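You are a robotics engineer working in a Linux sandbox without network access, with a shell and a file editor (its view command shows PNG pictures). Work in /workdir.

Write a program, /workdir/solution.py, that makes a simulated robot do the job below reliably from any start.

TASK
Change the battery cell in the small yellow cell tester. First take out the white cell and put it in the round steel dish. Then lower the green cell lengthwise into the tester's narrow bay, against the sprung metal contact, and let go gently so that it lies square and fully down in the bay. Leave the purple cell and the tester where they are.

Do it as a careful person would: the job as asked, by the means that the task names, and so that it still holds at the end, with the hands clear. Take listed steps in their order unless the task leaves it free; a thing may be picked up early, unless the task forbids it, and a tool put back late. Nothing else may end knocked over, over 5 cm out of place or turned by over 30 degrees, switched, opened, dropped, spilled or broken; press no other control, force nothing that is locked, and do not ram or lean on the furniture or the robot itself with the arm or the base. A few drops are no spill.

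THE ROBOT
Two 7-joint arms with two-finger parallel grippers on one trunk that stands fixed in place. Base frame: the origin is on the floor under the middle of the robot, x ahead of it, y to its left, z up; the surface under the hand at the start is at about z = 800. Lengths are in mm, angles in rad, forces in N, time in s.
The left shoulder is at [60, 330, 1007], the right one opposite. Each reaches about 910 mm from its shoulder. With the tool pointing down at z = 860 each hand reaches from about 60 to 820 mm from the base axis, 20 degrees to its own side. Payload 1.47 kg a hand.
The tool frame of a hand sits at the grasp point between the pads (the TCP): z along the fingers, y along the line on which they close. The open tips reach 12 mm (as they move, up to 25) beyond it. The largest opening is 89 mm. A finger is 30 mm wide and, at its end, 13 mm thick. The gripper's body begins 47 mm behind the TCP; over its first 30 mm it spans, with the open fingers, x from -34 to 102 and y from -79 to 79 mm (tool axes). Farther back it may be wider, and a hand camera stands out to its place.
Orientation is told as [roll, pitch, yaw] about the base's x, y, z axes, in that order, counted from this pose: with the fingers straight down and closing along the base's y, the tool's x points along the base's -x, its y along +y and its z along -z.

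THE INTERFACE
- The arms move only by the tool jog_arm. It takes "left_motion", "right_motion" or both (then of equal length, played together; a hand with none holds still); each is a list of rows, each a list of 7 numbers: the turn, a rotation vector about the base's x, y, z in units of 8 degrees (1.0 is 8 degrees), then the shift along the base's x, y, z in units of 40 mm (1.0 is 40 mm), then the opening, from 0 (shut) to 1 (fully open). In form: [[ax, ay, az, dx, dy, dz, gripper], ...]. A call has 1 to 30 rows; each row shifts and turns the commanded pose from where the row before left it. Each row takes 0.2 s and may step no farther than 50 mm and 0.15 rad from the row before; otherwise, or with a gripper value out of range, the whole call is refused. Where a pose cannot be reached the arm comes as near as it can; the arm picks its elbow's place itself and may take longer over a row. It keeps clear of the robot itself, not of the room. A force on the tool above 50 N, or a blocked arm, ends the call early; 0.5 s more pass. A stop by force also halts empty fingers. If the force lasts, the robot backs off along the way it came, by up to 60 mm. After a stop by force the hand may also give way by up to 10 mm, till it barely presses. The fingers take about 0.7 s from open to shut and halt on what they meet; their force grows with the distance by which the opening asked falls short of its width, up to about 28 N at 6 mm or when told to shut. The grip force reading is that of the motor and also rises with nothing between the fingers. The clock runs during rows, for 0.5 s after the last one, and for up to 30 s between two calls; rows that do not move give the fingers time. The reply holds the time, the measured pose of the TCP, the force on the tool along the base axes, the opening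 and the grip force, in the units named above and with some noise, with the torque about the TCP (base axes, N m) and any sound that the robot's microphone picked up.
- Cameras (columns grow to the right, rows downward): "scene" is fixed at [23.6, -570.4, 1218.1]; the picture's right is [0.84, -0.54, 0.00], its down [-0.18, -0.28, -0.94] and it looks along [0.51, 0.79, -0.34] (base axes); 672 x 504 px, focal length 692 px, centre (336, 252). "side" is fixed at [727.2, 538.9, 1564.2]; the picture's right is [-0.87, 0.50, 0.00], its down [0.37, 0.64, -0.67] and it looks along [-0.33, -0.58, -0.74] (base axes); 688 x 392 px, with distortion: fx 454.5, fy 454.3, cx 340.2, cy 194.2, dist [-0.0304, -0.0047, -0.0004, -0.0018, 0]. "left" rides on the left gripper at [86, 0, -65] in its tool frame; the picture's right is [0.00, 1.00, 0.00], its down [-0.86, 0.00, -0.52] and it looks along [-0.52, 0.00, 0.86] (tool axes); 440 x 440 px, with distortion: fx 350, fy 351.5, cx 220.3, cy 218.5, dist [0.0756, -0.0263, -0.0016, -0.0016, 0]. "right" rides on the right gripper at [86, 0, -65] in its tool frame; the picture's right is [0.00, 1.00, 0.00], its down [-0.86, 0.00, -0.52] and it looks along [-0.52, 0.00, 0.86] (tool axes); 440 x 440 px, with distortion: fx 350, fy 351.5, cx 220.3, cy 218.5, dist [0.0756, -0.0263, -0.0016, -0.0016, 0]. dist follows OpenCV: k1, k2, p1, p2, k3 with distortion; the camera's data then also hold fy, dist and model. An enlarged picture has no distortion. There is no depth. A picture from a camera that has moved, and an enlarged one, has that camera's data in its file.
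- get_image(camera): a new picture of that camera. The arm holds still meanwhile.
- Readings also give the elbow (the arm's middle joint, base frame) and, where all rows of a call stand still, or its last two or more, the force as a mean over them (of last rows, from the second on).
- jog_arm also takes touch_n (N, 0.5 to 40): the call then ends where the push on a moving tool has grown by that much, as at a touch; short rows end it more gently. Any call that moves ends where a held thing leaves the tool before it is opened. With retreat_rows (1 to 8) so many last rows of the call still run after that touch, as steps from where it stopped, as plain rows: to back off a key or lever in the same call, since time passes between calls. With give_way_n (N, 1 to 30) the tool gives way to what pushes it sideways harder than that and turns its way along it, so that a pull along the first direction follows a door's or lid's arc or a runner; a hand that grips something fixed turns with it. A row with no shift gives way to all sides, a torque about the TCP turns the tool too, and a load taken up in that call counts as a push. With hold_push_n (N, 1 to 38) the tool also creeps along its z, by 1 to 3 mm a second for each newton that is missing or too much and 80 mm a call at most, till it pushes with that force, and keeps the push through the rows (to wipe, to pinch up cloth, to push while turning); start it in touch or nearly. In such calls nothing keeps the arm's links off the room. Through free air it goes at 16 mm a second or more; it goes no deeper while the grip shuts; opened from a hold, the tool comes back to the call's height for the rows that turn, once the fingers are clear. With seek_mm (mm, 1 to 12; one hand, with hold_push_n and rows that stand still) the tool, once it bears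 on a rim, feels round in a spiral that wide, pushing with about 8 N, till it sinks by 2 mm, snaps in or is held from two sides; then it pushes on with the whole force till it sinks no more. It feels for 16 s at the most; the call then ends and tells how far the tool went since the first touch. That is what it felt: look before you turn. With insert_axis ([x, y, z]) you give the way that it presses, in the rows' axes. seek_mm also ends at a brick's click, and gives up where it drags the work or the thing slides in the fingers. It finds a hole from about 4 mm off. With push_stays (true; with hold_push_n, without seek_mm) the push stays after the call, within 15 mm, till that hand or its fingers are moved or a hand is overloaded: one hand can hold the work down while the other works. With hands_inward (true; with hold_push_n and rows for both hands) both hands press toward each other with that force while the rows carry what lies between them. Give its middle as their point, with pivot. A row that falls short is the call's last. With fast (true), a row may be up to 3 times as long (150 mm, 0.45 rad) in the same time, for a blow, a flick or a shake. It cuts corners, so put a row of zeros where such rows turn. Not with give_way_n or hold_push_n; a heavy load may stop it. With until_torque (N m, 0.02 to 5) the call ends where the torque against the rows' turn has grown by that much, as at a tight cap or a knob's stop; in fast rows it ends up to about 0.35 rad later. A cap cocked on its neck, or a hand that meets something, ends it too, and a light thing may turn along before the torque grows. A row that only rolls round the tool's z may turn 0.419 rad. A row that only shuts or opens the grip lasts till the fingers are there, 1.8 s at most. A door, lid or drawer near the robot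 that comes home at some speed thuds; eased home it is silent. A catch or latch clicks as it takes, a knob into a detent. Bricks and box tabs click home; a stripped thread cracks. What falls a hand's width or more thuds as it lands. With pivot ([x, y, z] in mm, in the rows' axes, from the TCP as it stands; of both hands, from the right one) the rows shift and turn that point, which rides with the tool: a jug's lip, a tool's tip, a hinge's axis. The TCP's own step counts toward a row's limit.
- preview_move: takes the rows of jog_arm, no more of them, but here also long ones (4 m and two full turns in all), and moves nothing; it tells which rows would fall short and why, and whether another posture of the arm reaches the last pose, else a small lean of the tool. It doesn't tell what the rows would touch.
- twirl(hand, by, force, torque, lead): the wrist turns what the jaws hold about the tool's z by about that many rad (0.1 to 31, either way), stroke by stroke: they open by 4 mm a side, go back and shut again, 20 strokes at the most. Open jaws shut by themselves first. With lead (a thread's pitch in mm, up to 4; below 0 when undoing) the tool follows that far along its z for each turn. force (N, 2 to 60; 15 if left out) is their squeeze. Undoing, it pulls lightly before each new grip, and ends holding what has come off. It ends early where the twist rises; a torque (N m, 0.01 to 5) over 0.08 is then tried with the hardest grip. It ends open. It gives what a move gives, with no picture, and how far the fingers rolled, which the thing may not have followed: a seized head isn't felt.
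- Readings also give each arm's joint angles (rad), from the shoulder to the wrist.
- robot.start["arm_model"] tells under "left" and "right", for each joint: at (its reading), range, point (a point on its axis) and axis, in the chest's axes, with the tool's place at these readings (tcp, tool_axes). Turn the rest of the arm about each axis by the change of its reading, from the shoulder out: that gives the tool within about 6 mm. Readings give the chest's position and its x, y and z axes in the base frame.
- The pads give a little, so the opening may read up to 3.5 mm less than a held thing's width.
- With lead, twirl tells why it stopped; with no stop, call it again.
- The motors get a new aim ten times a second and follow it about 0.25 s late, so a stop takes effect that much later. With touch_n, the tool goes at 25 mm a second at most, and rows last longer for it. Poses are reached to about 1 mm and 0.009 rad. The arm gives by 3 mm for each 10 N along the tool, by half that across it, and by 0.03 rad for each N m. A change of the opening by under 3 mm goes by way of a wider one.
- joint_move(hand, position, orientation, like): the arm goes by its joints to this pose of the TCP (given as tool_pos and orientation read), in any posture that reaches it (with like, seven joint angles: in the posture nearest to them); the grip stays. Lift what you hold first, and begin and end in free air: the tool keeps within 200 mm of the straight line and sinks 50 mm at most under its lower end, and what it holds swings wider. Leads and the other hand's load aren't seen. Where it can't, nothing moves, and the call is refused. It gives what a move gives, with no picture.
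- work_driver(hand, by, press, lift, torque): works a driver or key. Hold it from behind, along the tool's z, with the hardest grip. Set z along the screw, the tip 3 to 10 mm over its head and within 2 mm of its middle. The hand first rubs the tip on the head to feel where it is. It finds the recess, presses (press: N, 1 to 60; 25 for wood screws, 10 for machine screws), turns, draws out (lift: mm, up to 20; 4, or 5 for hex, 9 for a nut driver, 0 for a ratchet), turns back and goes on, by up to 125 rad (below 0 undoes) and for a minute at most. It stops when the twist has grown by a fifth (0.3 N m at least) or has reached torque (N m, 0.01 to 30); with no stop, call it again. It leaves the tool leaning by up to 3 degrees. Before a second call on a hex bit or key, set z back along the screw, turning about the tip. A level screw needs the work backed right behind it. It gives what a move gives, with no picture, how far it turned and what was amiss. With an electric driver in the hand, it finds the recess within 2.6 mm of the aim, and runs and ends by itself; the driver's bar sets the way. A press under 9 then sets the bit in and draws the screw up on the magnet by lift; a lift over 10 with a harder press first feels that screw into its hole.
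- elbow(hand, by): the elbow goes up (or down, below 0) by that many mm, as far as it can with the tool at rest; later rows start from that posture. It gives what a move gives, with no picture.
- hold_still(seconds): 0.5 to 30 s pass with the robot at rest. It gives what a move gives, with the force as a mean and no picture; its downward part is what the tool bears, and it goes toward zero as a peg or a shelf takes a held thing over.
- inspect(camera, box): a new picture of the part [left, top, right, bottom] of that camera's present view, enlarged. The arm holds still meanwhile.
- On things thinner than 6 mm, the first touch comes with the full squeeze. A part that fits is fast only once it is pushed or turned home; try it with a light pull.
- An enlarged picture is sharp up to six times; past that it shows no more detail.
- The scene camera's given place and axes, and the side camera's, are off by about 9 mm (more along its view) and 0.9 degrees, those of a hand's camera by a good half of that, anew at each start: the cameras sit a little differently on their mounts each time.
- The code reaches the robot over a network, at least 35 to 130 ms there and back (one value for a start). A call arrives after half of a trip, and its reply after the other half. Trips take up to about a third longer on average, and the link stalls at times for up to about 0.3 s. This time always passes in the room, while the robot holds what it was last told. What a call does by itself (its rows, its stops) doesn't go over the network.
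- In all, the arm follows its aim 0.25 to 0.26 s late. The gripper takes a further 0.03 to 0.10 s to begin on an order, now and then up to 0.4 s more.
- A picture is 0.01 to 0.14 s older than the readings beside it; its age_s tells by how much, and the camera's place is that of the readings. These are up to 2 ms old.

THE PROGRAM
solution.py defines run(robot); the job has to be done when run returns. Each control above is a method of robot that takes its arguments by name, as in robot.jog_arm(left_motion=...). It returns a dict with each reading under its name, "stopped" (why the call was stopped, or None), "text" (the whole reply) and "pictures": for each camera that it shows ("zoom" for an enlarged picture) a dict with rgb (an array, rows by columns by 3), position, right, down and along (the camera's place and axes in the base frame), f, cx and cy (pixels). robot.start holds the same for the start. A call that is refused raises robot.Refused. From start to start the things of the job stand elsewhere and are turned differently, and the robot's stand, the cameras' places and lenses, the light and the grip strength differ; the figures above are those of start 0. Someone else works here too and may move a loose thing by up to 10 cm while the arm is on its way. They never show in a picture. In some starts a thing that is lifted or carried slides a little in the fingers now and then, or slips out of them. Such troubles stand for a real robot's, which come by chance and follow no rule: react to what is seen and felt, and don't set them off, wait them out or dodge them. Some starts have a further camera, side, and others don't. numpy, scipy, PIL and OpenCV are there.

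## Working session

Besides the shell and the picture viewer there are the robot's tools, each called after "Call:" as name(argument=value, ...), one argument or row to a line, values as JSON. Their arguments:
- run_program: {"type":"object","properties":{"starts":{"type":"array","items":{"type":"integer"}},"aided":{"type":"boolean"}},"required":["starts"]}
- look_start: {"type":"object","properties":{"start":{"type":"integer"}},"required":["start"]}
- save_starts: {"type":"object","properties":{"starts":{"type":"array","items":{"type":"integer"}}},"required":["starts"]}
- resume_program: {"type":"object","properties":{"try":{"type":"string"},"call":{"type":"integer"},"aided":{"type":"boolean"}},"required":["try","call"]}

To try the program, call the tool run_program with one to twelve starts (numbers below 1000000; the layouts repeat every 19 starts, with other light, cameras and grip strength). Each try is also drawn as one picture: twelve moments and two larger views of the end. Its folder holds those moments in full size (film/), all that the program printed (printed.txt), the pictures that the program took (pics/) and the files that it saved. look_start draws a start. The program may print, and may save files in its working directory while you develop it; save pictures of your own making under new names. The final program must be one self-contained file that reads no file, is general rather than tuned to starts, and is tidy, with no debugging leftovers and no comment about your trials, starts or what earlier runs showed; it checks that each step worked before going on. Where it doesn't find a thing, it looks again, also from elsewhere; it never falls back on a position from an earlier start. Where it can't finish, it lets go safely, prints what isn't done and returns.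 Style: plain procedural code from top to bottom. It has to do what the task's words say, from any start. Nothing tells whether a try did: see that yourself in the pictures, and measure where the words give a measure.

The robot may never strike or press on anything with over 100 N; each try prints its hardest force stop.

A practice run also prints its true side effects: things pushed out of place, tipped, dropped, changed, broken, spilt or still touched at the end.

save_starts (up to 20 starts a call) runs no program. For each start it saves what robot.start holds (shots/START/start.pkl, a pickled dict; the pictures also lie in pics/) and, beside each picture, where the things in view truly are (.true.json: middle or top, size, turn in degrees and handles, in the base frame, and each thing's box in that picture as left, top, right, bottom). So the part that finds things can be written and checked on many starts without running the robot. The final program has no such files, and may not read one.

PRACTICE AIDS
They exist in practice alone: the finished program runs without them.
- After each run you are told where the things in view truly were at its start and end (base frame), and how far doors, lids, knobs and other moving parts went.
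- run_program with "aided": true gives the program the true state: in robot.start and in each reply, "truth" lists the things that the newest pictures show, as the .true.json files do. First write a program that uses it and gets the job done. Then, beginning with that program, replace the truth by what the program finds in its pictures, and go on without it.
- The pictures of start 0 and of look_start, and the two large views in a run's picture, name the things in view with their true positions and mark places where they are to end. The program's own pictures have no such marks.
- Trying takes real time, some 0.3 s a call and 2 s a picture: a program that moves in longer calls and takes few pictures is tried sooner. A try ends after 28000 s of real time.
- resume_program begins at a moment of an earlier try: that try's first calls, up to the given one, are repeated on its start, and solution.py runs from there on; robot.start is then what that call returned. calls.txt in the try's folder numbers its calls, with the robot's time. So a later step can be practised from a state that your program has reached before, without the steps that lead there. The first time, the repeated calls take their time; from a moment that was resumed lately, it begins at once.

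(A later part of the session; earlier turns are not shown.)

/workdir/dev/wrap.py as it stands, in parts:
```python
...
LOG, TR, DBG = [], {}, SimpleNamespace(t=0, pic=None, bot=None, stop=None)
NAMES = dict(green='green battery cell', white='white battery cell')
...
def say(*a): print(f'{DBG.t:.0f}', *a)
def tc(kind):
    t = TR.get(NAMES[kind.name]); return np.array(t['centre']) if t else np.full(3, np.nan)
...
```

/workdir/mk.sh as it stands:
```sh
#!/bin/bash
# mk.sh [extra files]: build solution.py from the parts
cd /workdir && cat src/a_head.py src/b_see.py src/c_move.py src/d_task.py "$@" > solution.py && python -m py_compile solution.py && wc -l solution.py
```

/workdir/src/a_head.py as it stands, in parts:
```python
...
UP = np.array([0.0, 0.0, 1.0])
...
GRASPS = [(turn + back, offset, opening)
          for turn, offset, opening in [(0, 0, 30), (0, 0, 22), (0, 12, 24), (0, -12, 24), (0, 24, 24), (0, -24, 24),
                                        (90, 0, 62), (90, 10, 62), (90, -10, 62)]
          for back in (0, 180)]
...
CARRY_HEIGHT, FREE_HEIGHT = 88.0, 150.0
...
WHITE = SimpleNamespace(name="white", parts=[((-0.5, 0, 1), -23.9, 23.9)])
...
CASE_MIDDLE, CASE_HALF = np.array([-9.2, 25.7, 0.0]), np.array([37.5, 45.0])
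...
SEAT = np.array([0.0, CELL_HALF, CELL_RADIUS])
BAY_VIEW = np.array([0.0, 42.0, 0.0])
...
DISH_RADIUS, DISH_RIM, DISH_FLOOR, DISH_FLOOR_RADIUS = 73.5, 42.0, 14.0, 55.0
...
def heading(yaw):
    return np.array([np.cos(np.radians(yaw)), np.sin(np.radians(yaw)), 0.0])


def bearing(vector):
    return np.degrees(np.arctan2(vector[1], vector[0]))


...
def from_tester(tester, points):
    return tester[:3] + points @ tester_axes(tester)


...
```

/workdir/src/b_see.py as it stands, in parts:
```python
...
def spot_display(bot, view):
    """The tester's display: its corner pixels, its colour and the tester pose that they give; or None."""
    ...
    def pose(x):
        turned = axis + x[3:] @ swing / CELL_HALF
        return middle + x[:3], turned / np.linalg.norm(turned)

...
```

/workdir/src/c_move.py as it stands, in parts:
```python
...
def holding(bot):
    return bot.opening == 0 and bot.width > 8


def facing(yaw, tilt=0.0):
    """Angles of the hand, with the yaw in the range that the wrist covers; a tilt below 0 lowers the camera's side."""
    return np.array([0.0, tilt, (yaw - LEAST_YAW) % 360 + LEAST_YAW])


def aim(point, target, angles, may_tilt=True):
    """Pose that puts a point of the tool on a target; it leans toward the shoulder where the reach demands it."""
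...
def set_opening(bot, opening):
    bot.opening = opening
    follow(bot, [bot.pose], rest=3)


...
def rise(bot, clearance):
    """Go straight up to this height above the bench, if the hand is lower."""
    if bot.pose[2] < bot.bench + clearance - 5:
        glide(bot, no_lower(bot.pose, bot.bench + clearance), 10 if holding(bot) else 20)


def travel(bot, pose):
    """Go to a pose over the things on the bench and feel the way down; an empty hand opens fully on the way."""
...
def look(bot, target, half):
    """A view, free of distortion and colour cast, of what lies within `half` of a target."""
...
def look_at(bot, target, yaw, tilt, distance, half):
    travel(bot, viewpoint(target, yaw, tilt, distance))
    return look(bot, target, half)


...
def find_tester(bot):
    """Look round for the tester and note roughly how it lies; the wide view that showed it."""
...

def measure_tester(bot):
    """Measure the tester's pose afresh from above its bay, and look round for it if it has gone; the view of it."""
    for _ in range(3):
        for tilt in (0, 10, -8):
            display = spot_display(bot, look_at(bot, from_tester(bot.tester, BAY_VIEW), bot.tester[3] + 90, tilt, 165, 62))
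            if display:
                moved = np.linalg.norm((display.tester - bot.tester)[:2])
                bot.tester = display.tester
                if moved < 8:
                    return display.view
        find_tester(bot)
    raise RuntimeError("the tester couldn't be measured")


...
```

```bash
cd /workdir && cat src/d_task.py
```

```text
# ---------------------------------------------------------------- handling the cells

def obstacles_round(bot, cell):
    """Points round a cell that the fingertips have to keep off."""
    points = from_tester(bot.tester, CONTACTS)
    if resting_height(bot, cell.middle) > bot.bench + CELL_RADIUS:
        return points
    taken = clutter(bot, cell.view, cell.middle, 54)
    along, across, _ = np.abs((taken - cell.middle) @ tool_axes([0, 0, bearing(cell.axis)])).T
    return np.vstack([points, taken[(along > CELL_HALF + 5) | (across > CELL_RADIUS + 2.5)]])


def choose_grasp(bot, cell):
    """The best of the grasps not yet in vain here that leaves the fingers room, and the pose for it."""
    obstacles = obstacles_round(bot, cell)
    target = np.r_[cell.middle[:2], resting_height(bot, cell.middle)]
    choices = []
    for grasp in GRASPS:
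        turn, offset, opening = grasp
        depth = GRIP_DEPTH - (3 if turn % 180 else 0)
        pose = aim([offset, 0, depth], target, facing(bearing(-cell.axis) + turn))
        x, y, _ = np.abs((obstacles - pose[:3]) @ tool_axes([0, 0, pose[5]])).T
        room = np.maximum(x - FINGER_HALF_WIDTH, y - opening / 2 - FINGER_THICKNESS).min()
        failures = sum(grasp == failed and np.linalg.norm(place - cell.middle) < 6 for failed, place in bot.failed_grasps)
        choices.append((min(room, 3) - 0.5 * np.hypot(*pose[3:5]) - 8 * failures, grasp, pose))
    return max(choices, key=lambda choice: choice[0])[1:]


def grasp_cell(bot, kind):
    """Find a cell and shut the fingers on it; how it is gripped, or None."""
    cell = find_cell(bot, kind)
    grasp, pose = choose_grasp(bot, cell)
    if travel(bot, no_lower(pose, pose[2] + 53)):
        set_opening(bot, grasp[2])
        free = lower(bot, pose + 0.5 * RAISE, 5)
        if free:
            trim(bot, pose)
        middle = (cell.middle - bot.measured[:3]) @ tool_axes(bot.measured[3:]) * [1, 0, 1]
        if middle[2] < FINGERTIP - 0.5:
            set_opening(bot, 0)
            if holding(bot):
                return SimpleNamespace(middle=middle, square=free and cell.level and grasp[:2] == (0, 0))
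            set_opening(bot, grasp[2])
    bot.failed_grasps.append((grasp, cell.middle))
    return None


def set_down(bot, place):
    """Lower the held cell onto a surface at this place and let go; whether it met the surface there."""
    pose = aim([0, 0, GRIP_DEPTH + CELL_RADIUS], place, bot.pose[3:] * UP)
    if not travel(bot, no_lower(pose, bot.bench + CARRY_HEIGHT)) or lower(bot, pose - 8 * RAISE, 14):
        return False
    if not holding(bot) or bot.measured[2] > pose[2] + 20:
        return False
    release(bot)
    return True


def set_aside(bot):
    """Lay the held cell on the nearest stretch of bare bench."""
    middle = on_plane(bot.overview, bot.overview.centre, bot.bench)
    places = level_grid(middle, 130, 10).reshape(-1, 3)
    room, _ = cKDTree(clutter(bot, bot.overview, middle, 190)).query(places)
    way = np.linalg.norm(places - bot.measured[:3], axis=1) + 0.6 * np.linalg.norm(places - SHOULDER, axis=1)
    if not set_down(bot, places[np.argmax(np.minimum(room, 60) - 0.03 * way)]) and holding(bot):
        raise RuntimeError("there is no room to lay the cell down")


def move_white_to_dish(bot):
    bot.last_place["white"] = from_tester(bot.tester, SEAT)
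    for _ in range(ATTEMPTS):
        if not grasp_cell(bot, WHITE):
            continue
        rise(bot, CARRY_HEIGHT)
        for _ in range(3):
            if holding(bot) and travel(bot, viewpoint(bot.dish, 90, 0, 165)):
                measure_dish(bot, 90, 0, 165)
                if holding(bot):
                    set_down(bot, bot.dish)
        if holding(bot):
            raise RuntimeError("the dish's floor wasn't reached")
        bot.last_place["white"] = bot.measured[:3]
        if any(dish_holds_cell(measure_dish(bot, yaw, 20, 200), bot.dish) for yaw in (90, 10)):
            return
    raise RuntimeError("the white cell couldn't be moved")


def nub_poses(bot, middle, steps):
    """Poses of the hand that take the + nub of the held cell through these steps into the bay."""
    return [aim(middle + [CELL_HALF, 0, 0], from_tester(bot.tester, np.array([0, gap, height])),
                facing(bot.tester[3] + 90, -slope), may_tilt=False) for gap, height, slope in steps]


def press_home(bot):
    """Press the cell down into the bay, lightly, with the shut fingertips."""
    pose = aim([0, 0, FINGERTIP + CELL_RADIUS], from_tester(bot.tester, SEAT), facing(bot.tester[3] + 90), may_tilt=False)
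    if travel(bot, pose + 35 * RAISE):
        set_opening(bot, 0)
        if follow(bot, [pose + 10 * RAISE], step=4, rest=0, touch_n=4):
            follow(bot, [pose - 4 * RAISE], step=0.6, touch_n=6)
        follow(bot, [pose + 35 * RAISE], step=8)


def lower_into_bay(bot, grip):
    """Set the + end at the fixed contact, swing the - end down the sprung one, and let go once the cell is down."""
    if not travel(bot, viewpoint(from_tester(bot.tester, BAY_VIEW), bot.tester[3] + 90, 0, 165)):
        return
    measure_tester(bot)
    if not holding(bot) or not follow(bot, nub_poses(bot, grip.middle, NUB_APPROACH[:1]), step=10):
        return
    middle = place_in_hand(bot, grip)
    if middle is None or np.abs(middle - [0, 0, GRIP_DEPTH]).max() > 3.5:
        return
    if (follow(bot, nub_poses(bot, middle, NUB_APPROACH), step=3, touch_n=4)
            and follow(bot, nub_poses(bot, middle, NUB_SWING), step=3, touch_n=6)):
        follow(bot, nub_poses(bot, middle, NUB_DOWN), step=0.5, touch_n=2.5)
        if holding(bot):
            release(bot)
            bot.left_proud = middle[2] < LEAST_DEPTH


def ends_in_bay(bot):
    """The two ends of the green cell's axis in the tester's axes, or None if it doesn't lie along the bay."""
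    views = [measure_tester(bot)]
    seat = from_tester(bot.tester, SEAT)
    views += [look_at(bot, seat, bot.tester[3] + yaw, tilt, 165, 50) for yaw, tilt in ((90, 25), (10, -12))]
    cell = fit_cell(views, GREEN, seat, -heading(bot.tester[3] + 90), 10, (6, 3, 1.5, 0.8))
    ends = to_tester(bot.tester, cell.middle + np.outer([1, -1], CELL_HALF * cell.axis))
    inside = (np.abs(ends - SEAT + [[0, CELL_HALF, 0], [0, -CELL_HALF, 0]]) < [3.5, 3, 8]).all()
    return ends if cell.match > 0.6 and inside else None


def green_is_seated(bot):
    """Look whether the cell lies square and fully down in the bay; press it home if it stands proud there."""
    for presses in range(3):
        ends = ends_in_bay(bot)
        if ends is None:
            return False
        if not bot.left_proud and ends[:, 2].max() < CELL_RADIUS + 0.6 + 0.3 * presses:
            return np.ptp(ends[:, 0]) < 3
        press_home(bot)
        bot.left_proud = False
    return False


def move_green_to_bay(bot):
    bot.last_place["green"] = np.r_[SEARCH_GRID[0], bot.bench]
    for _ in range(ATTEMPTS):
        grip = grasp_cell(bot, GREEN)
        if not grip:
            continue
        grip.ends = label_in_hand(bot, grip.middle[2]) if grip.square else None
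        rise(bot, CARRY_HEIGHT)
        if holding(bot) and grip.ends is not None and np.abs(grip.ends - grip.middle[0] - [LABEL_START, LABEL_END]).max() < 2:
            lower_into_bay(bot, grip)
        if holding(bot):
            set_aside(bot)
        bot.last_place["green"] = bot.measured[:3]
        if np.hypot(*(to_tester(bot.tester, bot.measured[:3]) - SEAT)[:2]) < 30 and green_is_seated(bot):
            return
    raise RuntimeError("the green cell couldn't be seated")


def withdraw(bot):
    """Put down whatever the hand still holds, gently, and take the hand clear."""
    if holding(bot):
        lower(bot, bot.pose + RAISE * (bot.bench + FINGERTIP - bot.pose[2]), 0)
        release(bot)
    travel(bot, viewpoint(np.r_[SEARCH_GRID[0], bot.bench], 10, 12, 380))


def run(robot):
    middle = np.r_[SEARCH_GRID[0], BENCH]
    bot = SimpleNamespace(robot=robot, opening=FULL_OPENING, width=FULL_OPENING, mount=np.zeros(6), white=np.ones(3),
                          bench=BENCH, tester=np.r_[middle, 0], dish=middle, last_place={}, failed_grasps=[],
                          left_proud=False)
    to_do = ["put the white cell in the dish", "seat the green cell in the tester's bay"]
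    try:
        get_ready(bot)
        calibrate(bot)
        find_dish(bot)
        move_white_to_dish(bot)
        to_do.pop(0)
        move_green_to_bay(bot)
        print("Done: the white cell is in the dish and the green cell is seated in the bay.")
    except (RuntimeError, ValueError, robot.Refused) as trouble:
        print(f"Not done: {'; '.join(to_do)} ({trouble}).")
    try:
        withdraw(bot)
    except (RuntimeError, robot.Refused) as trouble:
        print(f"Not done: take the hand clear ({trouble}).")
```

```bash
cd /workdir && cat dev/wrap.py dev/exp_drop.py dev/mock.py dev/off2.py dev/show.py; ls runs | tail -30
```

```text
# ======== development wrapper (never in the final file)
import pickle, sys, traceback
np.set_printoptions(precision=1, suppress=True, linewidth=200)
LOG, TR, DBG = [], {}, SimpleNamespace(t=0, pic=None, bot=None, stop=None)
NAMES = dict(green='green battery cell', white='white battery cell')
class Spy:
    def __init__(s, r): s.r = r; s.start = r.start; s.Refused = r.Refused
    def __getattr__(s, n):
        def call(**k):
            q = getattr(s.r, n)(**k)
            for t in q.get('truth', []) or []: TR[t['name']] = t
            DBG.t = q.get('time_s', DBG.t)
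            if n == 'inspect': DBG.pic = q
            if n == 'jog_arm':
                DBG.stop = q['stopped']; DBG.force = q['left_ft_force']
            return q
        return call
def say(*a): print(f'{DBG.t:.0f}', *a)
def tc(kind):
    t = TR.get(NAMES[kind.name]); return np.array(t['centre']) if t else np.full(3, np.nan)
def wrap(name, after):
    f = globals()[name]
    def g(*a, **k):
        r = f(*a, **k); after(r, *a, **k); return r
    globals()[name] = g
def stack(): return [f.name for f in traceback.extract_stack() if f.name in globals() and f.name not in ('g', 'stack', 'wrap', 'run', 'look_at', 'look')]
def a_look(v, bot, target, half):
    DBG.bot = bot
    LOG.append(dict(tag=[n for n in stack() if n != 'a_look'][-1], t=DBG.t, pic={k: DBG.pic['pictures']['zoom'][k] for k in ('rgb', 'f', 'cx', 'cy')}, pose=(v.place, v.axes), target=target, width=bot.width,
                    truth={t['name']: t for t in DBG.pic.get('truth', []) or []}, bot={k: np.copy(getattr(bot, k)) for k in ('mount', 'white', 'bench', 'tester', 'dish', 'bench_tint') if hasattr(bot, k)}))
wrap('look', a_look)
def a_follow(r, bot, poses, *a, **k):
    if not r:
        s = [n for n in stack() if n not in ('a_follow',)]
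        if s[-2:] in (['set_down', 'lower'], ['move_green_to_bay', 'lower_into_bay']) and 'as much as was asked' in (DBG.stop or '') and 3.5 < (bot.measured - poses[-1])[2] < 9: return
        if s[-1] == 'press_home': return say('press z', (bot.measured - poses[-1])[2].round(1) - 4, DBG.force)
        say('stop', '/'.join(s[-3:]), 'short', (bot.measured - poses[-1])[:3], 'w', bot.width, 'SLIP' if 'left the tool' in (DBG.stop or '') else ('' if DBG.stop else 'UNREACHED'))
wrap('follow', a_follow)
wrap('calibrate', lambda r, bot: say('cal', bot.tester.round(1).tolist(), len(LOG)))
wrap('examine', lambda r, bot, kind, m, a: (r and r.level and r.match > .85 and not np.abs(r.middle - tc(kind)).max() > 1.5) or say('exam', len(LOG), kind.name, m, None if r is None else (f'match {r.match:.2f} level {r.level} err', str(r.middle - tc(kind)), f'slope {np.degrees(r.axis[2]):.1f}')))
wrap('choose_grasp', lambda r, bot, cell: r[0] == GRASPS[0] and abs(r[1][3:5]).max() < .1 or say('grasp', *r))
wrap('grasp_cell', lambda r, bot, kind: (r and r.square) or say('grip', None if r is None else (str(r.middle), r.square), bot.width))
wrap('place_in_hand', lambda r, bot, grip: say('inhand', r, 'true', (tc(GREEN) - bot.measured[:3]) @ tool_axes(bot.measured[3:]), 'ref', grip.ends - grip.middle[0] - [LABEL_START, LABEL_END]))
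wrap('ends_in_bay', lambda r, bot: say('seat', None if r is None else (r - SEAT + [[0, CELL_HALF, 0], [0, -CELL_HALF, 0]]).round(1).tolist(), to_tester(bot.tester, tc(GREEN)) - SEAT, bot.tester))
wrap('press_home', lambda r, bot: say('pressed'))
wrap('set_aside', lambda r, bot: say('aside', bot.measured[:2].round()))
wrap('dish_holds_cell', lambda r, v, d: r or say('dish empty'))
_run = run
def run(robot):
    try: _run(Spy(robot))
    except Exception: traceback.print_exc(file=sys.stdout)
    say('end', len(LOG))
    pickle.dump(LOG, open('log.pkl', 'wb'))

ATTEMPTS = 24
def tell(bot, kind):
    t = TR.get(NAMES[kind.name]); return f"{to_tester(bot.tester, tc(kind)).round().tolist()} yaw {t['yaw']} tilt {t['tilt']}" if t else ''
_lib = lower_into_bay
def lower_into_bay(bot, grip):
    if not hasattr(bot, 'rng'): bot.rng = np.random.default_rng(int(bot.robot.start['left_tool_pos'][0] * 10)); bot.n = 0
    bot.n += 1
    if bot.n > 5: return _lib(bot, grip)
    g = bot.rng; mode = (bot.n + int(bot.robot.start['left_tool_pos'][1])) % 5
    if mode == 0: u, v, yaw = 0, 42, 90
    elif mode == 1: u, v, yaw = g.uniform(-12, 0), g.uniform(25, 42), 90 + g.uniform(-10, 10)
    elif mode == 2: u, v, yaw = g.uniform(-45, -15), g.uniform(0, 45), 90 + g.uniform(-35, 35)
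    elif mode == 3: u, v, yaw = g.uniform(-62, -42), g.uniform(-20, 45), 90 + g.uniform(-50, 50)
    if mode == 4:
        measure_tester(bot); follow(bot, nub_poses(bot, grip.middle, NUB_APPROACH[:g.integers(1, 4)]), step=5); u = v = yaw = 0
    else: travel(bot, aim([0, 0, 23], from_tester(bot.tester, np.array([u, v, 50.])), facing(yaw)))
    set_opening(bot, 30); bot.robot.hold_still(seconds=1); look(bot, bot.measured[:3] - 60 * UP, 400)
    say('DROP', mode, np.round([u, v, yaw]), '->', tell(bot, GREEN))
"""Smoke test: a kinematic stand-in for the robot that checks row limits; its pictures are bare wood."""
import pickle,os,sys,numpy as np
from scipy.spatial.transform import Rotation as Ro
class Mock:
    class Refused(Exception): pass
    def __init__(s):
        s.start=pickle.load(open('/workdir/shots/0/start.pkl','rb')); s.p=np.array(s.start['left_tool_pos']); s.R=Ro.identity(); s.w=89; s.t=0
    def rep(s): return dict(left_tool_pos=s.p.tolist(),left_orientation=s.R.as_euler('xyz').tolist(),left_gripper_width=s.w,left_ft_force=[0,0,0],stopped=None,time_s=s.t)
    def jog_arm(s,left_motion=None,right_motion=None,**k):
        import json; json.dumps([left_motion,right_motion,k])
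        assert 1<=len(left_motion or right_motion)<=30
        for r in left_motion or []:
            r=np.array(r); assert np.linalg.norm(r[:3])*8<8.59 and np.linalg.norm(r[3:6])*40<=50 and 0<=r[6]<=1,r
            s.p=s.p+40*r[3:6]; s.R=Ro.from_rotvec(r[:3]*8,degrees=True)*s.R; s.w=89*r[6]; s.t+=.2
        return s.rep()
    def joint_move(s,hand,position,orientation,like): s.p=np.array(position); s.R=Ro.from_euler('xyz',orientation); return s.rep()
    def inspect(s,camera,box):
        k=440/(box[2]-box[0]); assert min(box)>=0 and max(box)<=440
        return dict(pictures=dict(zoom=dict(rgb=np.full((440,440,3),(180,150,120),np.uint8),f=350*k,cx=(220-box[0])*k,cy=(220-box[1])*k)))
os.chdir('/tmp'); G={'__name__':'sol'}; exec(open('/workdir/solution.py').read(),G); G['run'](Mock())
import pickle,glob,sys,time
for _p in ('a_head','b_see','c_move','d_task'): exec(open(f'/workdir/src/{_p}.py').read())
np.set_printoptions(precision=2,suppress=True,linewidth=220)
NAMES = dict(green='green battery cell', white='white battery cell')
def load(run): return pickle.load(open(f'/workdir/runs/{run}/log.pkl','rb'))
def runs(pat): return [f.split('/')[-2] for f in sorted(glob.glob(f'/workdir/runs/{pat}/log.pkl'))]
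def mkbot(e):
    b=SimpleNamespace(**e['bot']); b.bench=float(b.bench); b.failed_grasps=[]; return b
def mk(e,bot=None):
    bot=bot or mkbot(e)
    c=e['pic']; p,R=e['pose']
    rgb=cv2.GaussianBlur(np.minimum(c['rgb'].astype(np.float32)/bot.white,255/bot.white.max()).astype(np.float32),(0,0),0.8)
    return mounted(SimpleNamespace(rgb=rgb,f=c['f'],centre=np.array([c['cx'],c['cy']]),place=p,axes=R),bot.mount)
def tile(ims,cols,size,name='/workdir/pics/t.png'):
    out=[]
    for t,im in ims:
        if im.ndim==2: im=np.dstack([im]*3)
        im=cv2.resize(np.ascontiguousarray(np.clip(im[...,::-1],0,255)).astype(np.uint8),(size,size),interpolation=cv2.INTER_AREA)
        cv2.putText(im,t,(3,13),0,.45,(0,0,255),1,cv2.LINE_AA); out.append(im)
    while len(out)%cols: out.append(np.zeros_like(out[0]))
    cv2.imwrite(name,np.vstack([np.hstack(out[i:i+cols]) for i in range(0,len(out),cols)]))
def u8(v): return np.ascontiguousarray(np.clip(v.rgb,0,255).astype(np.uint8))
def dots(im,v,P,col=(255,0,255)):
    for p in project(v,P): cv2.circle(im,tuple(np.round(p*16).astype(int)),16,col,-1,cv2.LINE_AA,4)
    return im
def draw(v,kind,c,im=None):
    im=u8(v) if im is None else im
    if c is not None:
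      for _,a,b in kind.parts:
        for p in cell_outline(v,c.middle,c.axis,a,b)[0]: cv2.circle(im,tuple(np.round(p*16).astype(int)),16,(255,0,255),-1,cv2.LINE_AA,4)
    return im
import sys,pickle,cv2,numpy as np
def tile(ims,cols,size):
    out=[]
    for t,im in ims:
        im=cv2.resize(np.ascontiguousarray(im[...,::-1]),(size,size),interpolation=cv2.INTER_AREA if im.shape[0]>size else cv2.INTER_CUBIC)
        cv2.putText(im,t,(3,13),0,.45,(0,0,255),1,cv2.LINE_AA); out.append(im)
    while len(out)%cols: out.append(np.zeros_like(out[0]))
    return np.vstack([np.hstack(out[i:i+cols]) for i in range(0,len(out),cols)])
if __name__=='__main__':
    L=pickle.load(open(f'runs/{sys.argv[1]}/log.pkl','rb'))
    a,b,cols,size=map(int,sys.argv[2:6])
    cv2.imwrite('pics/t.png',tile([(f'{i} '+e['tag'],e['pic']['rgb']) for i,e in list(enumerate(L))[a:b]],cols,size))
010_start9
011_start10
012_start0
012_start16
012_start7
013_start0
013_start12
013_start13
013_start14
013_start16
013_start7
014_start0
014_start13
014_start14
014_start16
014_start7
015_start0
015_start16
015_start6
016_start20
016_start21
016_start22
016_start23
016_start24
016_start27
016_start28
016_start29
017_start21
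017_start22
017_start28
```

View /workdir/start0/pics/000_scene.png

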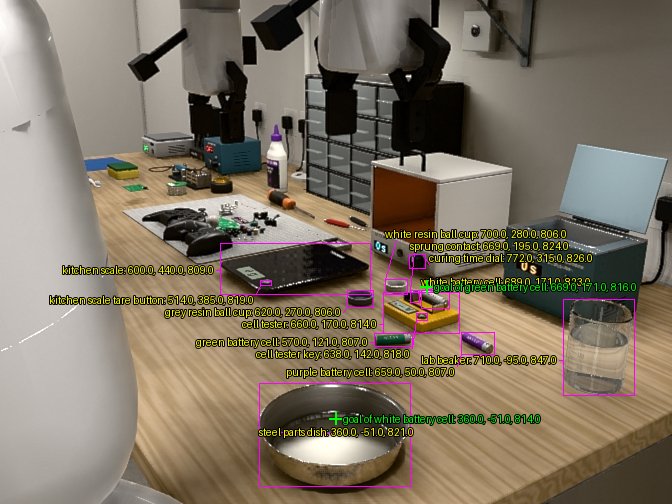

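```bash
cd /workdir && ls runs/017_start21 && cat runs/017_start21/printed.txt && python dev/show.py 017_start21 20 56 6 200
```

```text
calls.txt
film
film.png
log.pkl
pics
printed.txt
solution.py
62 cal [719.2, 194.4, 816.0, -0.0] 10
156 DROP 1 [-7. 32. 95.] -> [-17.0, 27.0, 10.0] yaw 49.0 tilt 128
Not done: seat the green cell in the tester's bay (the tester couldn't be measured).
214 end 37
```

View /workdir/pics/t.png

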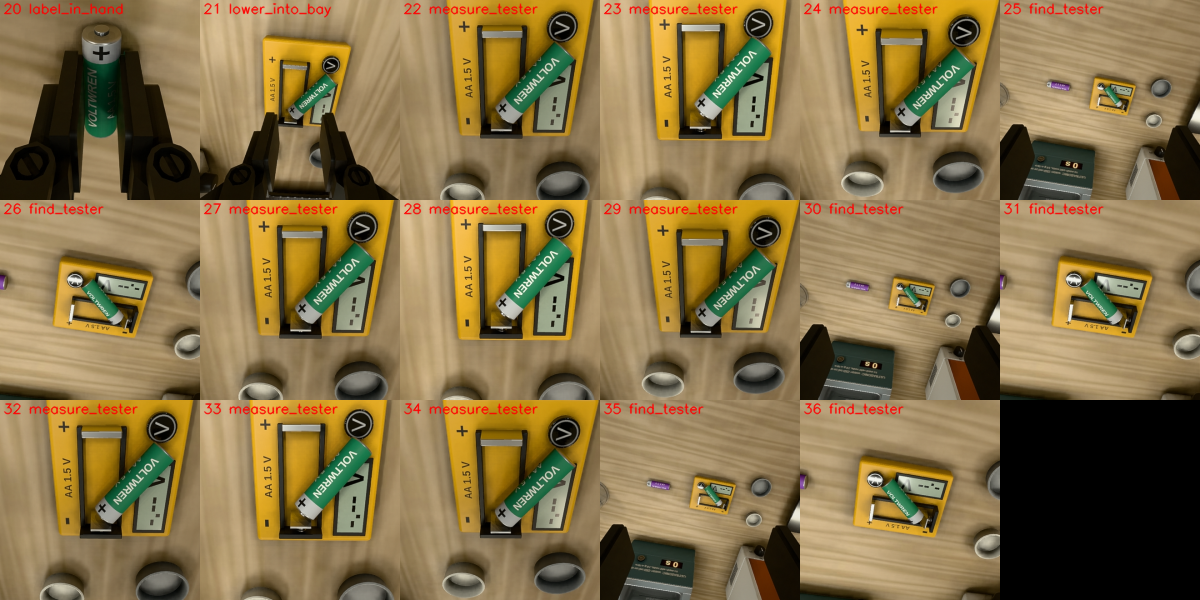

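```bash
cd /workdir && python - <<'EOF'
import re
p='src/d_task.py'; s=open(p).read()
s=s.replace('''    views = [measure_tester(bot)]
    seat = from_tester(bot.tester, SEAT)
''','''    views = [look_at_bay(bot, 0)]
    display = spot_display(bot, views[0])
    if display:
        bot.tester = display.tester
    seat = from_tester(bot.tester, SEAT)
''')
s=s.replace('''    for grasp in GRASPS:
        turn, offset, opening = grasp
''','''    for rank, grasp in enumerate(GRASPS):
        turn, offset, opening = grasp
''')
s=s.replace('''        choices.append((min(room, 3) - 0.5 * np.hypot(*pose[3:5]) - 8 * failures, grasp, pose))''',
'''        choices.append((min(room, 3) - 0.5 * np.hypot(*pose[3:5]) - 8 * failures - 0.1 * rank, grasp, pose))''')
open(p,'w').write(s)
p='src/c_move.py'; s=open(p).read()
s=s.replace('''def measure_tester(bot):
    """Measure the tester's pose afresh from above its bay, and look round for it if it has gone; the view of it."""
    for _ in range(3):
        for tilt in (0, 10, -8):
            display = spot_display(bot, look_at(bot, from_tester(bot.tester, BAY_VIEW), bot.tester[3] + 90, tilt, 165, 62))
            if display:
                moved = np.linalg.norm((display.tester - bot.tester)[:2])
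                bot.tester = display.tester
                if moved < 8:
                    return display.view
        find_tester(bot)
    raise RuntimeError("the tester couldn't be measured")
''','''def look_at_bay(bot, tilt):
    return look_at(bot, from_tester(bot.tester, BAY_VIEW), bot.tester[3] + 90, tilt, 165, 62)


def measure_tester(bot):
    """Measure the tester's pose afresh for the cell in the hand, and look round for it if it has gone."""
    for _ in range(3):
        for tilt in (0, 10, -8):
            display = spot_display(bot, look_at_bay(bot, tilt))
            if not holding(bot):
                return
            if display:
                moved = np.linalg.norm((display.tester - bot.tester)[:2])
                bot.tester = display.tester
                if moved < 8:
                    return
        find_tester(bot)
    raise RuntimeError("the tester couldn't be measured")
''')
open(p,'w').write(s)
EOF
grep -n "measure_tester" src/*.py dev/*.py | head; grep -h "" runs/016_start2*/printed.txt | head -80
```

```text
src/c_move.py:217:def measure_tester(bot):
src/d_task.py:110:    measure_tester(bot)
dev/exp_drop.py:16:        measure_tester(bot); follow(bot, nub_poses(bot, grip.middle, NUB_APPROACH[:g.integers(1, 4)]), step=5); u = v = yaw = 0
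dev/t4.py:5:        if e['tag'] in ('find_cell','measure_tester','seat_error'):
58 cal [719.2, 194.4, 816.2, 0.1] 10
152 inhand [-0.1  0.  21.4] true [-0.2  0.4 21.5] ref [-0.1  0.2]
178 seat [0.7 0.5 0.7] [-0.8  0.8  0.8] [720.9 194.  816.2   0.2]
Done: the white cell is in the dish and the green cell is seated in the bay.
183 end 27
62 cal [719.3, 194.4, 815.8, 0.0] 10
154 inhand [ 0.5  0.  22.5] true [ 1.1  0.  23. ] ref [1.2 0.9]
179 seat [1.2 0.2 0.4] [0.8 0.5 0.2] [719.1 194.3 815.8  -0.3]
Done: the white cell is in the dish and the green cell is seated in the bay.
184 end 27
58 cal [669.2, 144.2, 816.1, -0.1] 10
151 inhand [-0.6  0.  23.1] true [ 0.6 -0.6 22.5] ref [0.6 0.6]
177 seat [0.5 0.8 0.4] [-0.4  0.8 -0.2] [669.2 144.  816.1  -0.4]
Done: the white cell is in the dish and the green cell is seated in the bay.
181 end 27
59 cal [669.2, 144.3, 815.9, -0.1] 10
164 grip None 29.9
226 inhand [-0.1  0.  22.1] true [ 0.2 -0.1 22.1] ref [1.3 0.8]
252 seat [0.6 0.  0.1] [-0.6  0.1  0.1] [670.7 143.7 815.9   0.1]
Done: the white cell is in the dish and the green cell is seated in the bay.
257 end 30
61 cal [669.1, 144.3, 816.0, -0.0] 10
117 stop move_white_to_dish/travel/glide short [80.5 53.4  2. ] w 0.1 SLIP
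123 dish empty
130 dish empty
162 grip None 29.6
177 exam 27 white [539.6  14.1 807.1] ('match 0.83 level True err', '[0.1 0.1 0.1]', 'slope 0.0')
190 stop travel/rise/glide short [ -0.9   0.  -61.3] w 0.1 SLIP
196 dish empty
203 dish empty
230 stop move_white_to_dish/travel/glide short [101.6  41.4  -0.5] w 0.2 SLIP
238 dish empty
245 dish empty
327 inhand [ 0.1  0.  22.2] true [ 0.3  0.3 22.3] ref [-0.8 -0.2]
353 seat [0.5 0.5 0.4] [-0.5  1.  -0.1] [669.7 144.8 816.    0.3]
Done: the white cell is in the dish and the green cell is seated in the bay.
358 end 49
57 cal [669.2, 144.2, 816.0, -0.1] 10
97 stop move_white_to_dish/travel/glide short [177.2  83.8  -0.4] w 0.0 SLIP
104 dish empty
111 dish empty
122 exam 19 white [588.7 132.2 807.1] None
134 exam 22 white [498.2 170.  807.1] ('match 0.84 level True err', '[0.8 0.5 0.1]', 'slope 0.0')
200 inhand [ 0.2  0.  21.8] true [-0.1 -0.4 21.3] ref [-0.5 -0.1]
225 seat [1.1 0.7 0.4] [0.8 0.4 0.9] [670.  143.4 816.   -0.7]
Done: the white cell is in the dish and the green cell is seated in the bay.
230 end 34
58 cal [669.2, 94.2, 815.9, 0.0] 10
160 inhand [-0.1  0.  22.2] true [-0.2 -0.5 21.8] ref [-0.1  0.1]
187 seat [2.4 0.1 0.2] [-2.3 -0.3  0.1] [670.3  94.1 815.9  -0. ]
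Done: the white cell is in the dish and the green cell is seated in the bay.
191 end 27
57 cal [719.4, 144.3, 815.9, 0.1] 10
101 stop move_white_to_dish/travel/glide short [-0.4 -1.3 -0.5] w 0.0 SLIP
137 inhand [-0.1  0.  22.8] true [ 0.5  0.6 22.5] ref [-0.3 -0.3]
163 seat [0.2 0.4 0.4] [-0.5  0.8  0. ] [720.5 144.  815.9  -0.1]
Done: the white cell is in the dish and the green cell is seated in the bay.
168 end 26
```

```bash
cd /workdir && cat > dev/exp_white.py <<'EOF'

ATTEMPTS = 24
def tell(bot, kind):
    t = TR.get(NAMES[kind.name]); return f"{np.round(tc(kind)).tolist()} yaw {t['yaw']} tilt {t['tilt']}" if t else ''
_gc = grasp_cell
def grasp_cell(bot, kind):
    r = _gc(bot, kind)
    if not hasattr(bot, 'rng'): bot.rng = np.random.default_rng(int(bot.robot.start['left_tool_pos'][0] * 10)); bot.n = 0
    if r is None or kind is not WHITE or bot.n >= 5: return r
    bot.n += 1
    g = bot.rng; mode = (bot.n + int(bot.robot.start['left_tool_pos'][1])) % 5
    rise(bot, CARRY_HEIGHT)
    if not holding(bot): return r
    yaw = g.uniform(60, 120)
    c = lambda n: np.array(TR[n]['centre'], float)
    if mode == 0: p = from_tester(bot.tester, SEAT + [g.uniform(-6, 3), g.uniform(-8, 8), 0]); yaw = 90 + g.uniform(-10, 10)
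    elif mode == 1: p = c('purple battery cell') + 24 * heading(g.uniform(90, 230))
    elif mode == 2: p = bot.dish + (DISH_RADIUS + g.uniform(8, 22)) * heading(bearing(bot.tester[:3] - bot.dish) + g.uniform(-20, 20))
    elif mode == 3: p = c('green battery cell') + g.uniform(14, 30) * heading(g.uniform(0, 360))
    else: p = from_tester(bot.tester, CASE_MIDDLE + [-g.uniform(45, 55), g.uniform(-50, 20), 0])
    travel(bot, aim([0, 0, 23], np.r_[p[:2], bot.bench + CARRY_HEIGHT - 23], facing(yaw)))
    set_opening(bot, 30); bot.robot.hold_still(seconds=1); look(bot, bot.measured[:3] - 60 * UP, 400)
    say('DROP', mode, np.round(p), round(yaw), '->', tell(bot, WHITE))
    bot.last_place['white'] = bot.measured[:3]
    return None
EOF
cat > dev/exp_press.py <<'EOF'

GRIP_DEPTH = 20.5
EOF
./mk.sh dev/wrap.py dev/exp_white.py && python dev/mock.py
```

```text
972 solution.py
Not done: put the white cell in the dish; seat the green cell in the tester's bay (the tester wasn't found).
40 end 16
```

Call:
run_program(
  starts=[21,22,28],
  aided=true,
)

```text
start 21: the program ran to its end; ended at 411 s after 215 calls; force stops 0; side effects: none; picture: runs/018_start21/film.png
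truly, at the start (base frame, mm): white battery cell middle [739.0, 222.0, 823.0], turned -90.0 degrees; dish top [408.0, 56.0, 814.0], turned -56.0 degrees; green battery cell middle [627.0, 162.0, 807.0], turned 16.0 degrees; tester bay top [719.0, 222.0, 816.0], turned -90.0 degrees; kitchen scale tare button middle [564.0, 435.0, 819.0], slid to -0.0 (shut 0.0, open 2.0); kitchen scale middle [650.0, 490.0, 809.0], turned -90.0 degrees; steel parts dish middle [408.0, 56.0, 821.0], turned -56.0 degrees; grey resin ball cup middle [670.0, 320.0, 806.0], turned -90.0 degrees; right rear paddle middle [575.0, 697.0, 830.0], slid to -0.0 (shut 0.0, open 1.0); sprung contact middle [719.0, 245.0, 824.0], slid to -0.0 (shut 0.0, open 5.0); white resin ball cup middle [750.0, 330.0, 806.0], turned -90.0 degrees; cell tester key middle [688.0, 192.0, 818.0], slid to -0.0 (shut 0.0, open 2.0); cell tester middle [710.0, 220.0, 814.0], turned -90.0 degrees; gamepad back shell middle [575.0, 737.0, 821.0], turned -90.0 degrees; lab beaker middle [760.0, -45.0, 847.0], turned -90.0 degrees; curing time dial middle [822.0, 365.0, 826.0], turned to 0.0 degrees (shut 0.0, open 180.0)
truly, at the end (base frame, mm): white battery cell middle [409.0, 56.0, 821.0], turned 0.0 degrees; dish top [408.0, 56.0, 814.0], turned -55.0 degrees; green battery cell middle [719.0, 219.0, 823.0], turned -90.0 degrees; tester bay top [720.0, 221.0, 816.0], turned -90.0 degrees; steel parts dish middle [408.0, 56.0, 821.0], turned -55.0 degrees; purple battery cell middle [709.0, 100.0, 807.0], turned -90.0 degrees; cell tester key middle [689.0, 191.0, 818.0], slid to -0.0 (shut 0.0, open 2.0); lab beaker middle [760.0, -45.0, 847.0], turned -90.0 degrees; cell tester middle [711.0, 219.0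, 814.0], turned -90.0 degrees; sprung contact middle [720.0, 247.0, 824.0], slid to 2.4 (shut 0.0, open 5.0); grey resin ball cup middle [670.0, 320.0, 806.0], turned -90.0 degrees
truly, parts that move: kitchen scale tare button slides from 0 (shut) to 2 (open) mm: -0 at the start, -0 to -0 on the way, -0 at the end; right rear paddle slides from 0 (shut) to 1 (open) mm: -0 at the start, -0 to -0 on the way, -0 at the end; sprung contact slides from 0 (shut) to 5 (open) mm: -0 at the start, -0 to 2.5 on the way, 2.4 at the end; cell tester key slides from 0 (shut) to 2 (open) mm: -0 at the start, -0 to -0 on the way, -0 at the end; curing time dial turns from 0 (shut) to 180 (open) degrees: 0 at the start, 0 to 0 on the way, 0 at the end; curing box start key slides from 0 (shut) to 2 (open) mm: -0 at the start, -0 to -0 on the way, -0 at the end; ultrasonic bath start key slides from 0 (shut) to 2 (open) mm: -0 at the start, -0 to -0 on the way, -0 at the end; curing box lid turns from 0 (shut) to 100 (open) degrees: -0 at the start, -0 to -0 on the way, -0 at the end
62 cal [719.2, 194.4, 816.0, -0.0] 10
104 DROP 1 [689. 113. 807.] 85 -> [693.0, 111.0, 807.0] yaw -93.0 tilt 50
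119 exam 19 white [693.5 110.6 807. ] ('match 0.85 level True err', '[-0.3  0.5  0. ]', 'slope 0.0')
119 grasp (90, 10, 62) [682.7 112.  827.    0.    0.  176.8]
140 grip ('[10.5 -0.  20.3]', False) 50.0
149 DROP 2 [474. 115. 814.] 104 -> [477.0, 106.0, 867.0] yaw -166.0 tilt 50
183 DROP 3 [634. 186. 807.] 107 -> [638.0, 179.0, 814.0] yaw 104.0 tilt 158
199 exam 27 white [641.5 177.  807. ] None
215 exam 30 white [638.2 182.8 807. ] None
231 exam 33 white [640.4 176.6 807. ] None
235 exam 35 white [647.3 167.9 807. ] ('match 0.91 level False err', '[ 0.2 -0.4  0.2]', 'slope 18.2')
235 grasp (0, 12, 24) [635.3 190.2 830.    0.    0.  104.3]
245 grip ('[12.4 -0.  16. ]', np.False_) 14.1
253 DROP 4 [656. 231. 816.] 94 -> [657.0, 222.0, 807.0] yaw 95.0 tilt 176
268 grasp (90, 10, 62) [647.  220.5 827.    0.    0.  185.1]
286 grip ('[10.2  0.  20.2]', False) 49.8
295 DROP 0 [716. 219. 823.] 93 -> [717.0, 210.0, 867.0] yaw 3.0 tilt 176
308 exam 43 white [725.  221.1 823. ] ('match 0.96 level False err', '[-0.9 -0.2  0. ]', 'slope 1.0')
308 grasp (90, 0, 62) [722.1 220.8 843.    0.    0.   92.5]
325 grip ('[-0.6 -0.  16.2]', np.False_) 50.0
340 stop move_white_to_dish/set_down/lower short [-0.2 -0.1  1.8] w 50.0 
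383 inhand [ 0.1  0.  23.2] true [-0.2 -0.3 23. ] ref [0. 0.]
406 seat [[-0.8, 0.5, -0.1], [-0.8, 0.5, 0.1]] [-0.9  0.1 -0. ] [719.8 193.7 816.   -0.2]
Done: the white cell is in the dish and the green cell is seated in the bay.
411 end 54

start 22: the program ran to its end; ended at 420 s after 240 calls; force stops 0; side effects: none; picture: runs/018_start22/film.png
truly, at the start (base frame, mm): white battery cell middle [689.0, 171.0, 823.0], turned -90.0 degrees; dish top [482.0, -91.0, 814.0], turned -160.0 degrees; green battery cell middle [478.0, 102.0, 807.0], turned -37.0 degrees; tester bay top [669.0, 171.0, 816.0], turned -90.0 degrees; steel parts dish middle [482.0, -91.0, 821.0], turned -160.0 degrees; kitchen scale tare button middle [514.0, 385.0, 819.0], slid to -0.0 (shut 0.0, open 2.0); grey resin ball cup middle [620.0, 270.0, 806.0], turned -90.0 degrees; cell tester key middle [638.0, 142.0, 818.0], slid to -0.0 (shut 0.0, open 2.0); sprung contact middle [669.0, 195.0, 824.0], slid to -0.0 (shut 0.0, open 5.0); cell tester middle [660.0, 170.0, 814.0], turned -90.0 degrees; kitchen scale middle [600.0, 440.0, 809.0], turned -90.0 degrees; purple battery cell middle [659.0, 50.0, 807.0], turned -90.0 degrees; white resin ball cup middle [700.0, 280.0, 806.0], turned -90.0 degrees; lab beaker middle [710.0, -95.0, 847.0], turned -90.0 degrees
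truly, at the end (base frame, mm): white battery cell middle [482.0, -116.0, 821.0], turned 90.0 degrees; dish top [482.0, -91.0, 814.0], turned -160.0 degrees; green battery cell middle [669.0, 172.0, 823.0], turned -90.0 degrees; tester bay top [669.0, 173.0, 816.0], turned -90.0 degrees; steel parts dish middle [482.0, -91.0, 821.0], turned -160.0 degrees; cell tester key middle [638.0, 144.0, 818.0], slid to -0.0 (shut 0.0, open 2.0); purple battery cell middle [659.0, 50.0, 807.0], turned -90.0 degrees; cell tester middle [660.0, 172.0, 814.0], turned -90.0 degrees; sprung contact middle [669.0, 199.0, 824.0], slid to 2.4 (shut 0.0, open 5.0); lab beaker middle [710.0, -95.0, 847.0], turned -90.0 degrees; grey resin ball cup middle [620.0, 270.0, 806.0], turned -90.0 degrees; ultrasonic bath start key middle [824.0, 46.0, 867.0], slid to -0.0 (shut 0.0, open 2.0); white resin ball cup middle [700.0, 280.0, 806.0], turned -90.0 degrees; kitchen scale tare button middle [514.0, 385.0, 819.0], slid to -0.0 (shut 0.0, open 2.0)
truly, parts that move: kitchen scale tare button slides from 0 (shut) to 2 (open) mm: -0 at the start, -0 to -0 on the way, -0 at the end; cell tester key slides from 0 (shut) to 2 (open) mm: -0 at the start, -0 to -0 on the way, -0 at the end; sprung contact slides from 0 (shut) to 5 (open) mm: -0 at the start, -0 to 2.5 on the way, 2.4 at the end; ultrasonic bath start key slides from 0 (shut) to 2 (open) mm: -0 at the start, -0 to -0 on the way, -0 at the end; curing time dial turns from 0 (shut) to 180 (open) degrees: 0 at the start, 0 to 0 on the way, 0 at the end; curing box start key slides from 0 (shut) to 2 (open) mm: -0 at the start, -0 to -0 on the way, -0 at the end; curing box lid turns from 0 (shut) to 100 (open) degrees: -0 at the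 start, -0 to -0 on the way, -0 at the end; ultrasonic bath lid turns from 0 (shut) to 105 (open) degrees: 105 at the start, 104.7 to 105 on the way, 104.7 at the end
58 cal [669.0, 144.3, 816.1, -0.1] 10
103 DROP 2 [530. -12. 814.] 87 -> [549.0, 34.0, 807.0] yaw 59.0 tilt 166
132 grip None 29.8
147 exam 22 white [454.3  21.2 807.2] ('match 0.84 level True err', '[-0.7 -0.4  0.2]', 'slope -0.0')
147 grasp (0, 12, 24) [459.9  31.2 830.2   0.    0.   62.3]
158 grip ('[12.1 -0.  23.1]', False) 14.1
167 DROP 3 [470. 128. 807.] 107 -> [514.0, 126.0, 807.0] yaw 94.0 tilt 147
200 DROP 4 [612. 149. 816.] 77 -> [415.0, 67.0, 807.0] yaw 116.0 tilt 107
216 exam 30 white [513.5 374.4 807.2] None
227 stop examine/travel/glide short [-1.1  3.4  4.9] w 89.2 UNREACHED
227 exam 32 white [908.1 113.7 807.2] None
228 stop examine/travel/glide short [-1.  42.2 90.6] w 88.6 
230 exam 33 white [908.5  73.7 807.2] None
232 stop examine/travel/glide short [-6.  49.9 97.9] w 88.3 
233 exam 34 white [920.3  57.6 807.2] None
268 DROP 0 [671. 162. 823.] 97 -> [668.0, 171.0, 830.0] yaw 87.0 tilt 80
283 exam 41 white [670.7 170.1 823.2] ('match 0.72 level False err', '[-0.1 -4.8  2.9]', 'slope -24.5')
299 grip ('[ 0.5 -0.  13.4]', np.False_) 13.8
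306 DROP 1 [642.  67. 807.] 92 -> [641.0, 71.0, 807.0] yaw 91.0 tilt 81
321 grasp (0, 24, 24) [640.3  94.1 830.2   0.    0.   91.2]
332 grip ('[24.3  0.  22.8]', False) 13.8
392 inhand [ 0.2  0.  23. ] true [-1.3 -0.4 22.7] ref [-1.6 -1.4]
415 seat [[-0.4, 0.8, -0.4], [-0.3, 0.8, 0.3]] [ 0.2  1.  -0.2] [668.7 145.8 816.1  -0.1]
Done: the white cell is in the dish and the green cell is seated in the bay.
420 end 56

start 28: the program ran to its end; ended at 618 s after 329 calls; force stops 0; side effects: none; picture: runs/018_start28/film.png
truly, at the start (base frame, mm): white battery cell middle [689.0, 121.0, 823.0], turned -90.0 degrees; dish top [439.0, -63.0, 814.0], turned -162.0 degrees; green battery cell middle [581.0, 37.0, 807.0], turned 152.0 degrees; tester bay top [669.0, 121.0, 816.0], turned -90.0 degrees; kitchen scale tare button middle [514.0, 335.0, 819.0], slid to -0.0 (shut 0.0, open 2.0); steel parts dish middle [439.0, -63.0, 821.0], turned -162.0 degrees; grey resin ball cup middle [620.0, 220.0, 806.0], turned -90.0 degrees; kitchen scale middle [600.0, 390.0, 809.0], turned -90.0 degrees; sprung contact middle [669.0, 145.0, 824.0], slid to -0.0 (shut 0.0, open 5.0); cell tester key middle [638.0, 92.0, 818.0], slid to -0.0 (shut 0.0, open 2.0); cell tester middle [660.0, 120.0, 814.0], turned -90.0 degrees; white resin ball cup middle [700.0, 230.0, 806.0], turned -90.0 degrees; purple battery cell middle [659.0, 0.0, 807.0], turned -90.0 degrees; curing time dial middle [772.0, 265.0, 826.0], turned to 0.0 degrees (shut 0.0, open 180.0); lab beaker middle [710.0, -145.0, 847.0], turned -90.0 degrees
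truly, at the end (base frame, mm): white battery cell middle [438.0, -63.0, 821.0], turned 90.0 degrees; dish top [439.0, -63.0, 814.0], turned -162.0 degrees; green battery cell middle [670.0, 120.0, 823.0], turned -90.0 degrees; tester bay top [670.0, 122.0, 816.0], turned -90.0 degrees; steel parts dish middle [439.0, -63.0, 821.0], turned -162.0 degrees; cell tester key middle [639.0, 92.0, 818.0], slid to -0.0 (shut 0.0, open 2.0); purple battery cell middle [659.0, 0.0, 807.0], turned -90.0 degrees; cell tester middle [661.0, 120.0, 814.0], turned -90.0 degrees; sprung contact middle [670.0, 148.0, 824.0], slid to 2.4 (shut 0.0, open 5.0); grey resin ball cup middle [620.0, 220.0, 806.0], turned -90.0 degrees; lab beaker middle [710.0, -145.0, 847.0], turned -90.0 degrees; kitchen scale tare button middle [514.0, 335.0, 819.0], slid to -0.0 (shut 0.0, open 2.0); white resin ball cup middle [700.0, 230.0, 806.0], turned -90.0 degrees; ultrasonic bath start key middle [818.0, -10.0, 867.0], slid to -0.0 (shut 0.0, open 2.0); curing time dial middle [772.0, 265.0, 826.0], turned to 0.0 degrees (shut 0.0, open 180.0)
truly, parts that move: kitchen scale tare button slides from 0 (shut) to 2 (open) mm: -0 at the start, -0 to -0 on the way, -0 at the end; sprung contact slides from 0 (shut) to 5 (open) mm: -0 at the start, -0 to 2.5 on the way, 2.4 at the end; cell tester key slides from 0 (shut) to 2 (open) mm: -0 at the start, -0 to -0 on the way, -0 at the end; curing time dial turns from 0 (shut) to 180 (open) degrees: 0 at the start, 0 to 0 on the way, 0 at the end; ultrasonic bath start key slides from 0 (shut) to 2 (open) mm: -0 at the start, -0 to -0 on the way, -0 at the end; curing box start key slides from 0 (shut) to 2 (open) mm: -0 at the start, -0 to -0 on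 the way, -0 at the end; curing box lid turns from 0 (shut) to 100 (open) degrees: -0 at the start, -0 to -0 on the way, -0 at the end; ultrasonic bath lid turns from 0 (shut) to 105 (open) degrees: 105 at the start, 105 to 105 on the way, 105 at the end
58 cal [669.0, 94.3, 816.5, -0.1] 10
102 DROP 3 [568.  50. 807.] 118 -> [547.0, 50.0, 807.0] yaw -155.0 tilt 135
114 exam 18 white [547.3  49.9 807.6] None
125 exam 19 white [614.9 211.5 807.6] None
139 exam 22 white [591.8 108.5 807.6] ('match 0.78 level True err', '[0.2 0.8 0.6]', 'slope 0.0')
139 grasp (0, 0, 22) [590.2 107.8 830.6   0.    0.   54.3]
153 stop travel/rise/glide short [ -0.5  -0.2 -61.9] w 0.0 SLIP
158 dish empty
165 dish empty
179 exam 27 white [584.7 103.9 807.6] ('match 0.78 level True err', '[0.7 0.2 0.6]', 'slope 0.0')
192 stop grasp_cell/rise/glide short [ 0.6  0.7 -1.2] w 0.0 SLIP
199 dish empty
206 dish empty
220 exam 32 white [585.4 102.8 807.6] ('match 0.77 level True err', '[0.4 0.1 0.6]', 'slope 0.0')
242 DROP 1 [644. -18. 807.] 79 -> [575.0, -24.0, 807.0] yaw -80.0 tilt 115
258 grasp (0, 24, 24) [571.5   0.4 830.6   0.    0.   99.3]
272 grip ('[23.5  0.  22.6]', False) 13.9
280 DROP 2 [499.  -2. 815.] 105 -> [550.0, 22.0, 807.0] yaw 58.0 tilt 79
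295 exam 40 white [549.9  20.8 807.6] ('match 0.79 level True err', '[-0.8 -1.2  0.6]', 'slope 0.0')
307 stop move_white_to_dish/rise/glide short [-0.4  0.4 -0.3] w 0.0 SLIP
314 dish empty
321 dish empty
334 exam 45 white [550.4  20.8 807.6] ('match 0.79 level True err', '[-0.3 -0.6  0.6]', 'slope 0.0')
386 grasp (0, 12, 24) [552.5 -37.8 830.6   0.    0.  330.1]
397 grip ('[12.   0.  23.1]', False) 13.9
410 aside [538.  47.]
452 stop move_green_to_bay/rise/glide short [0.7 1.  0.6] w 0.0 SLIP
503 stop lower_into_bay/travel/glide short [ 1.7  0.2 -1.6] w 0.0 SLIP
515 seat None [3.  3.5 7.4] [668.9  94.3 816.5  -0.2]
531 exam 64 green [674.8 120.8 823.6] ('match 1.00 level False err', '[0.1 0.4 0.2]', 'slope -21.5')
542 grip ('[-0.3  0.  15.7]', np.False_) 13.5
555 aside [590.  25.]
590 inhand [-0.1  0.  22.9] true [-0.2 -0.2 23.7] ref [0.1 0.4]
614 seat [[-0.3, 0.8, -0.5], [-0.4, 0.7, -0.2]] [-0.3  0.4 -0.6] [670.1  94.4 816.5  -0.4]
Done: the white cell is in the dish and the green cell is seated in the bay.
618 end 73
```

```bash
cd /workdir && python dev/show.py 018_start22 27 39 4 300
```

```text
(no output)
```

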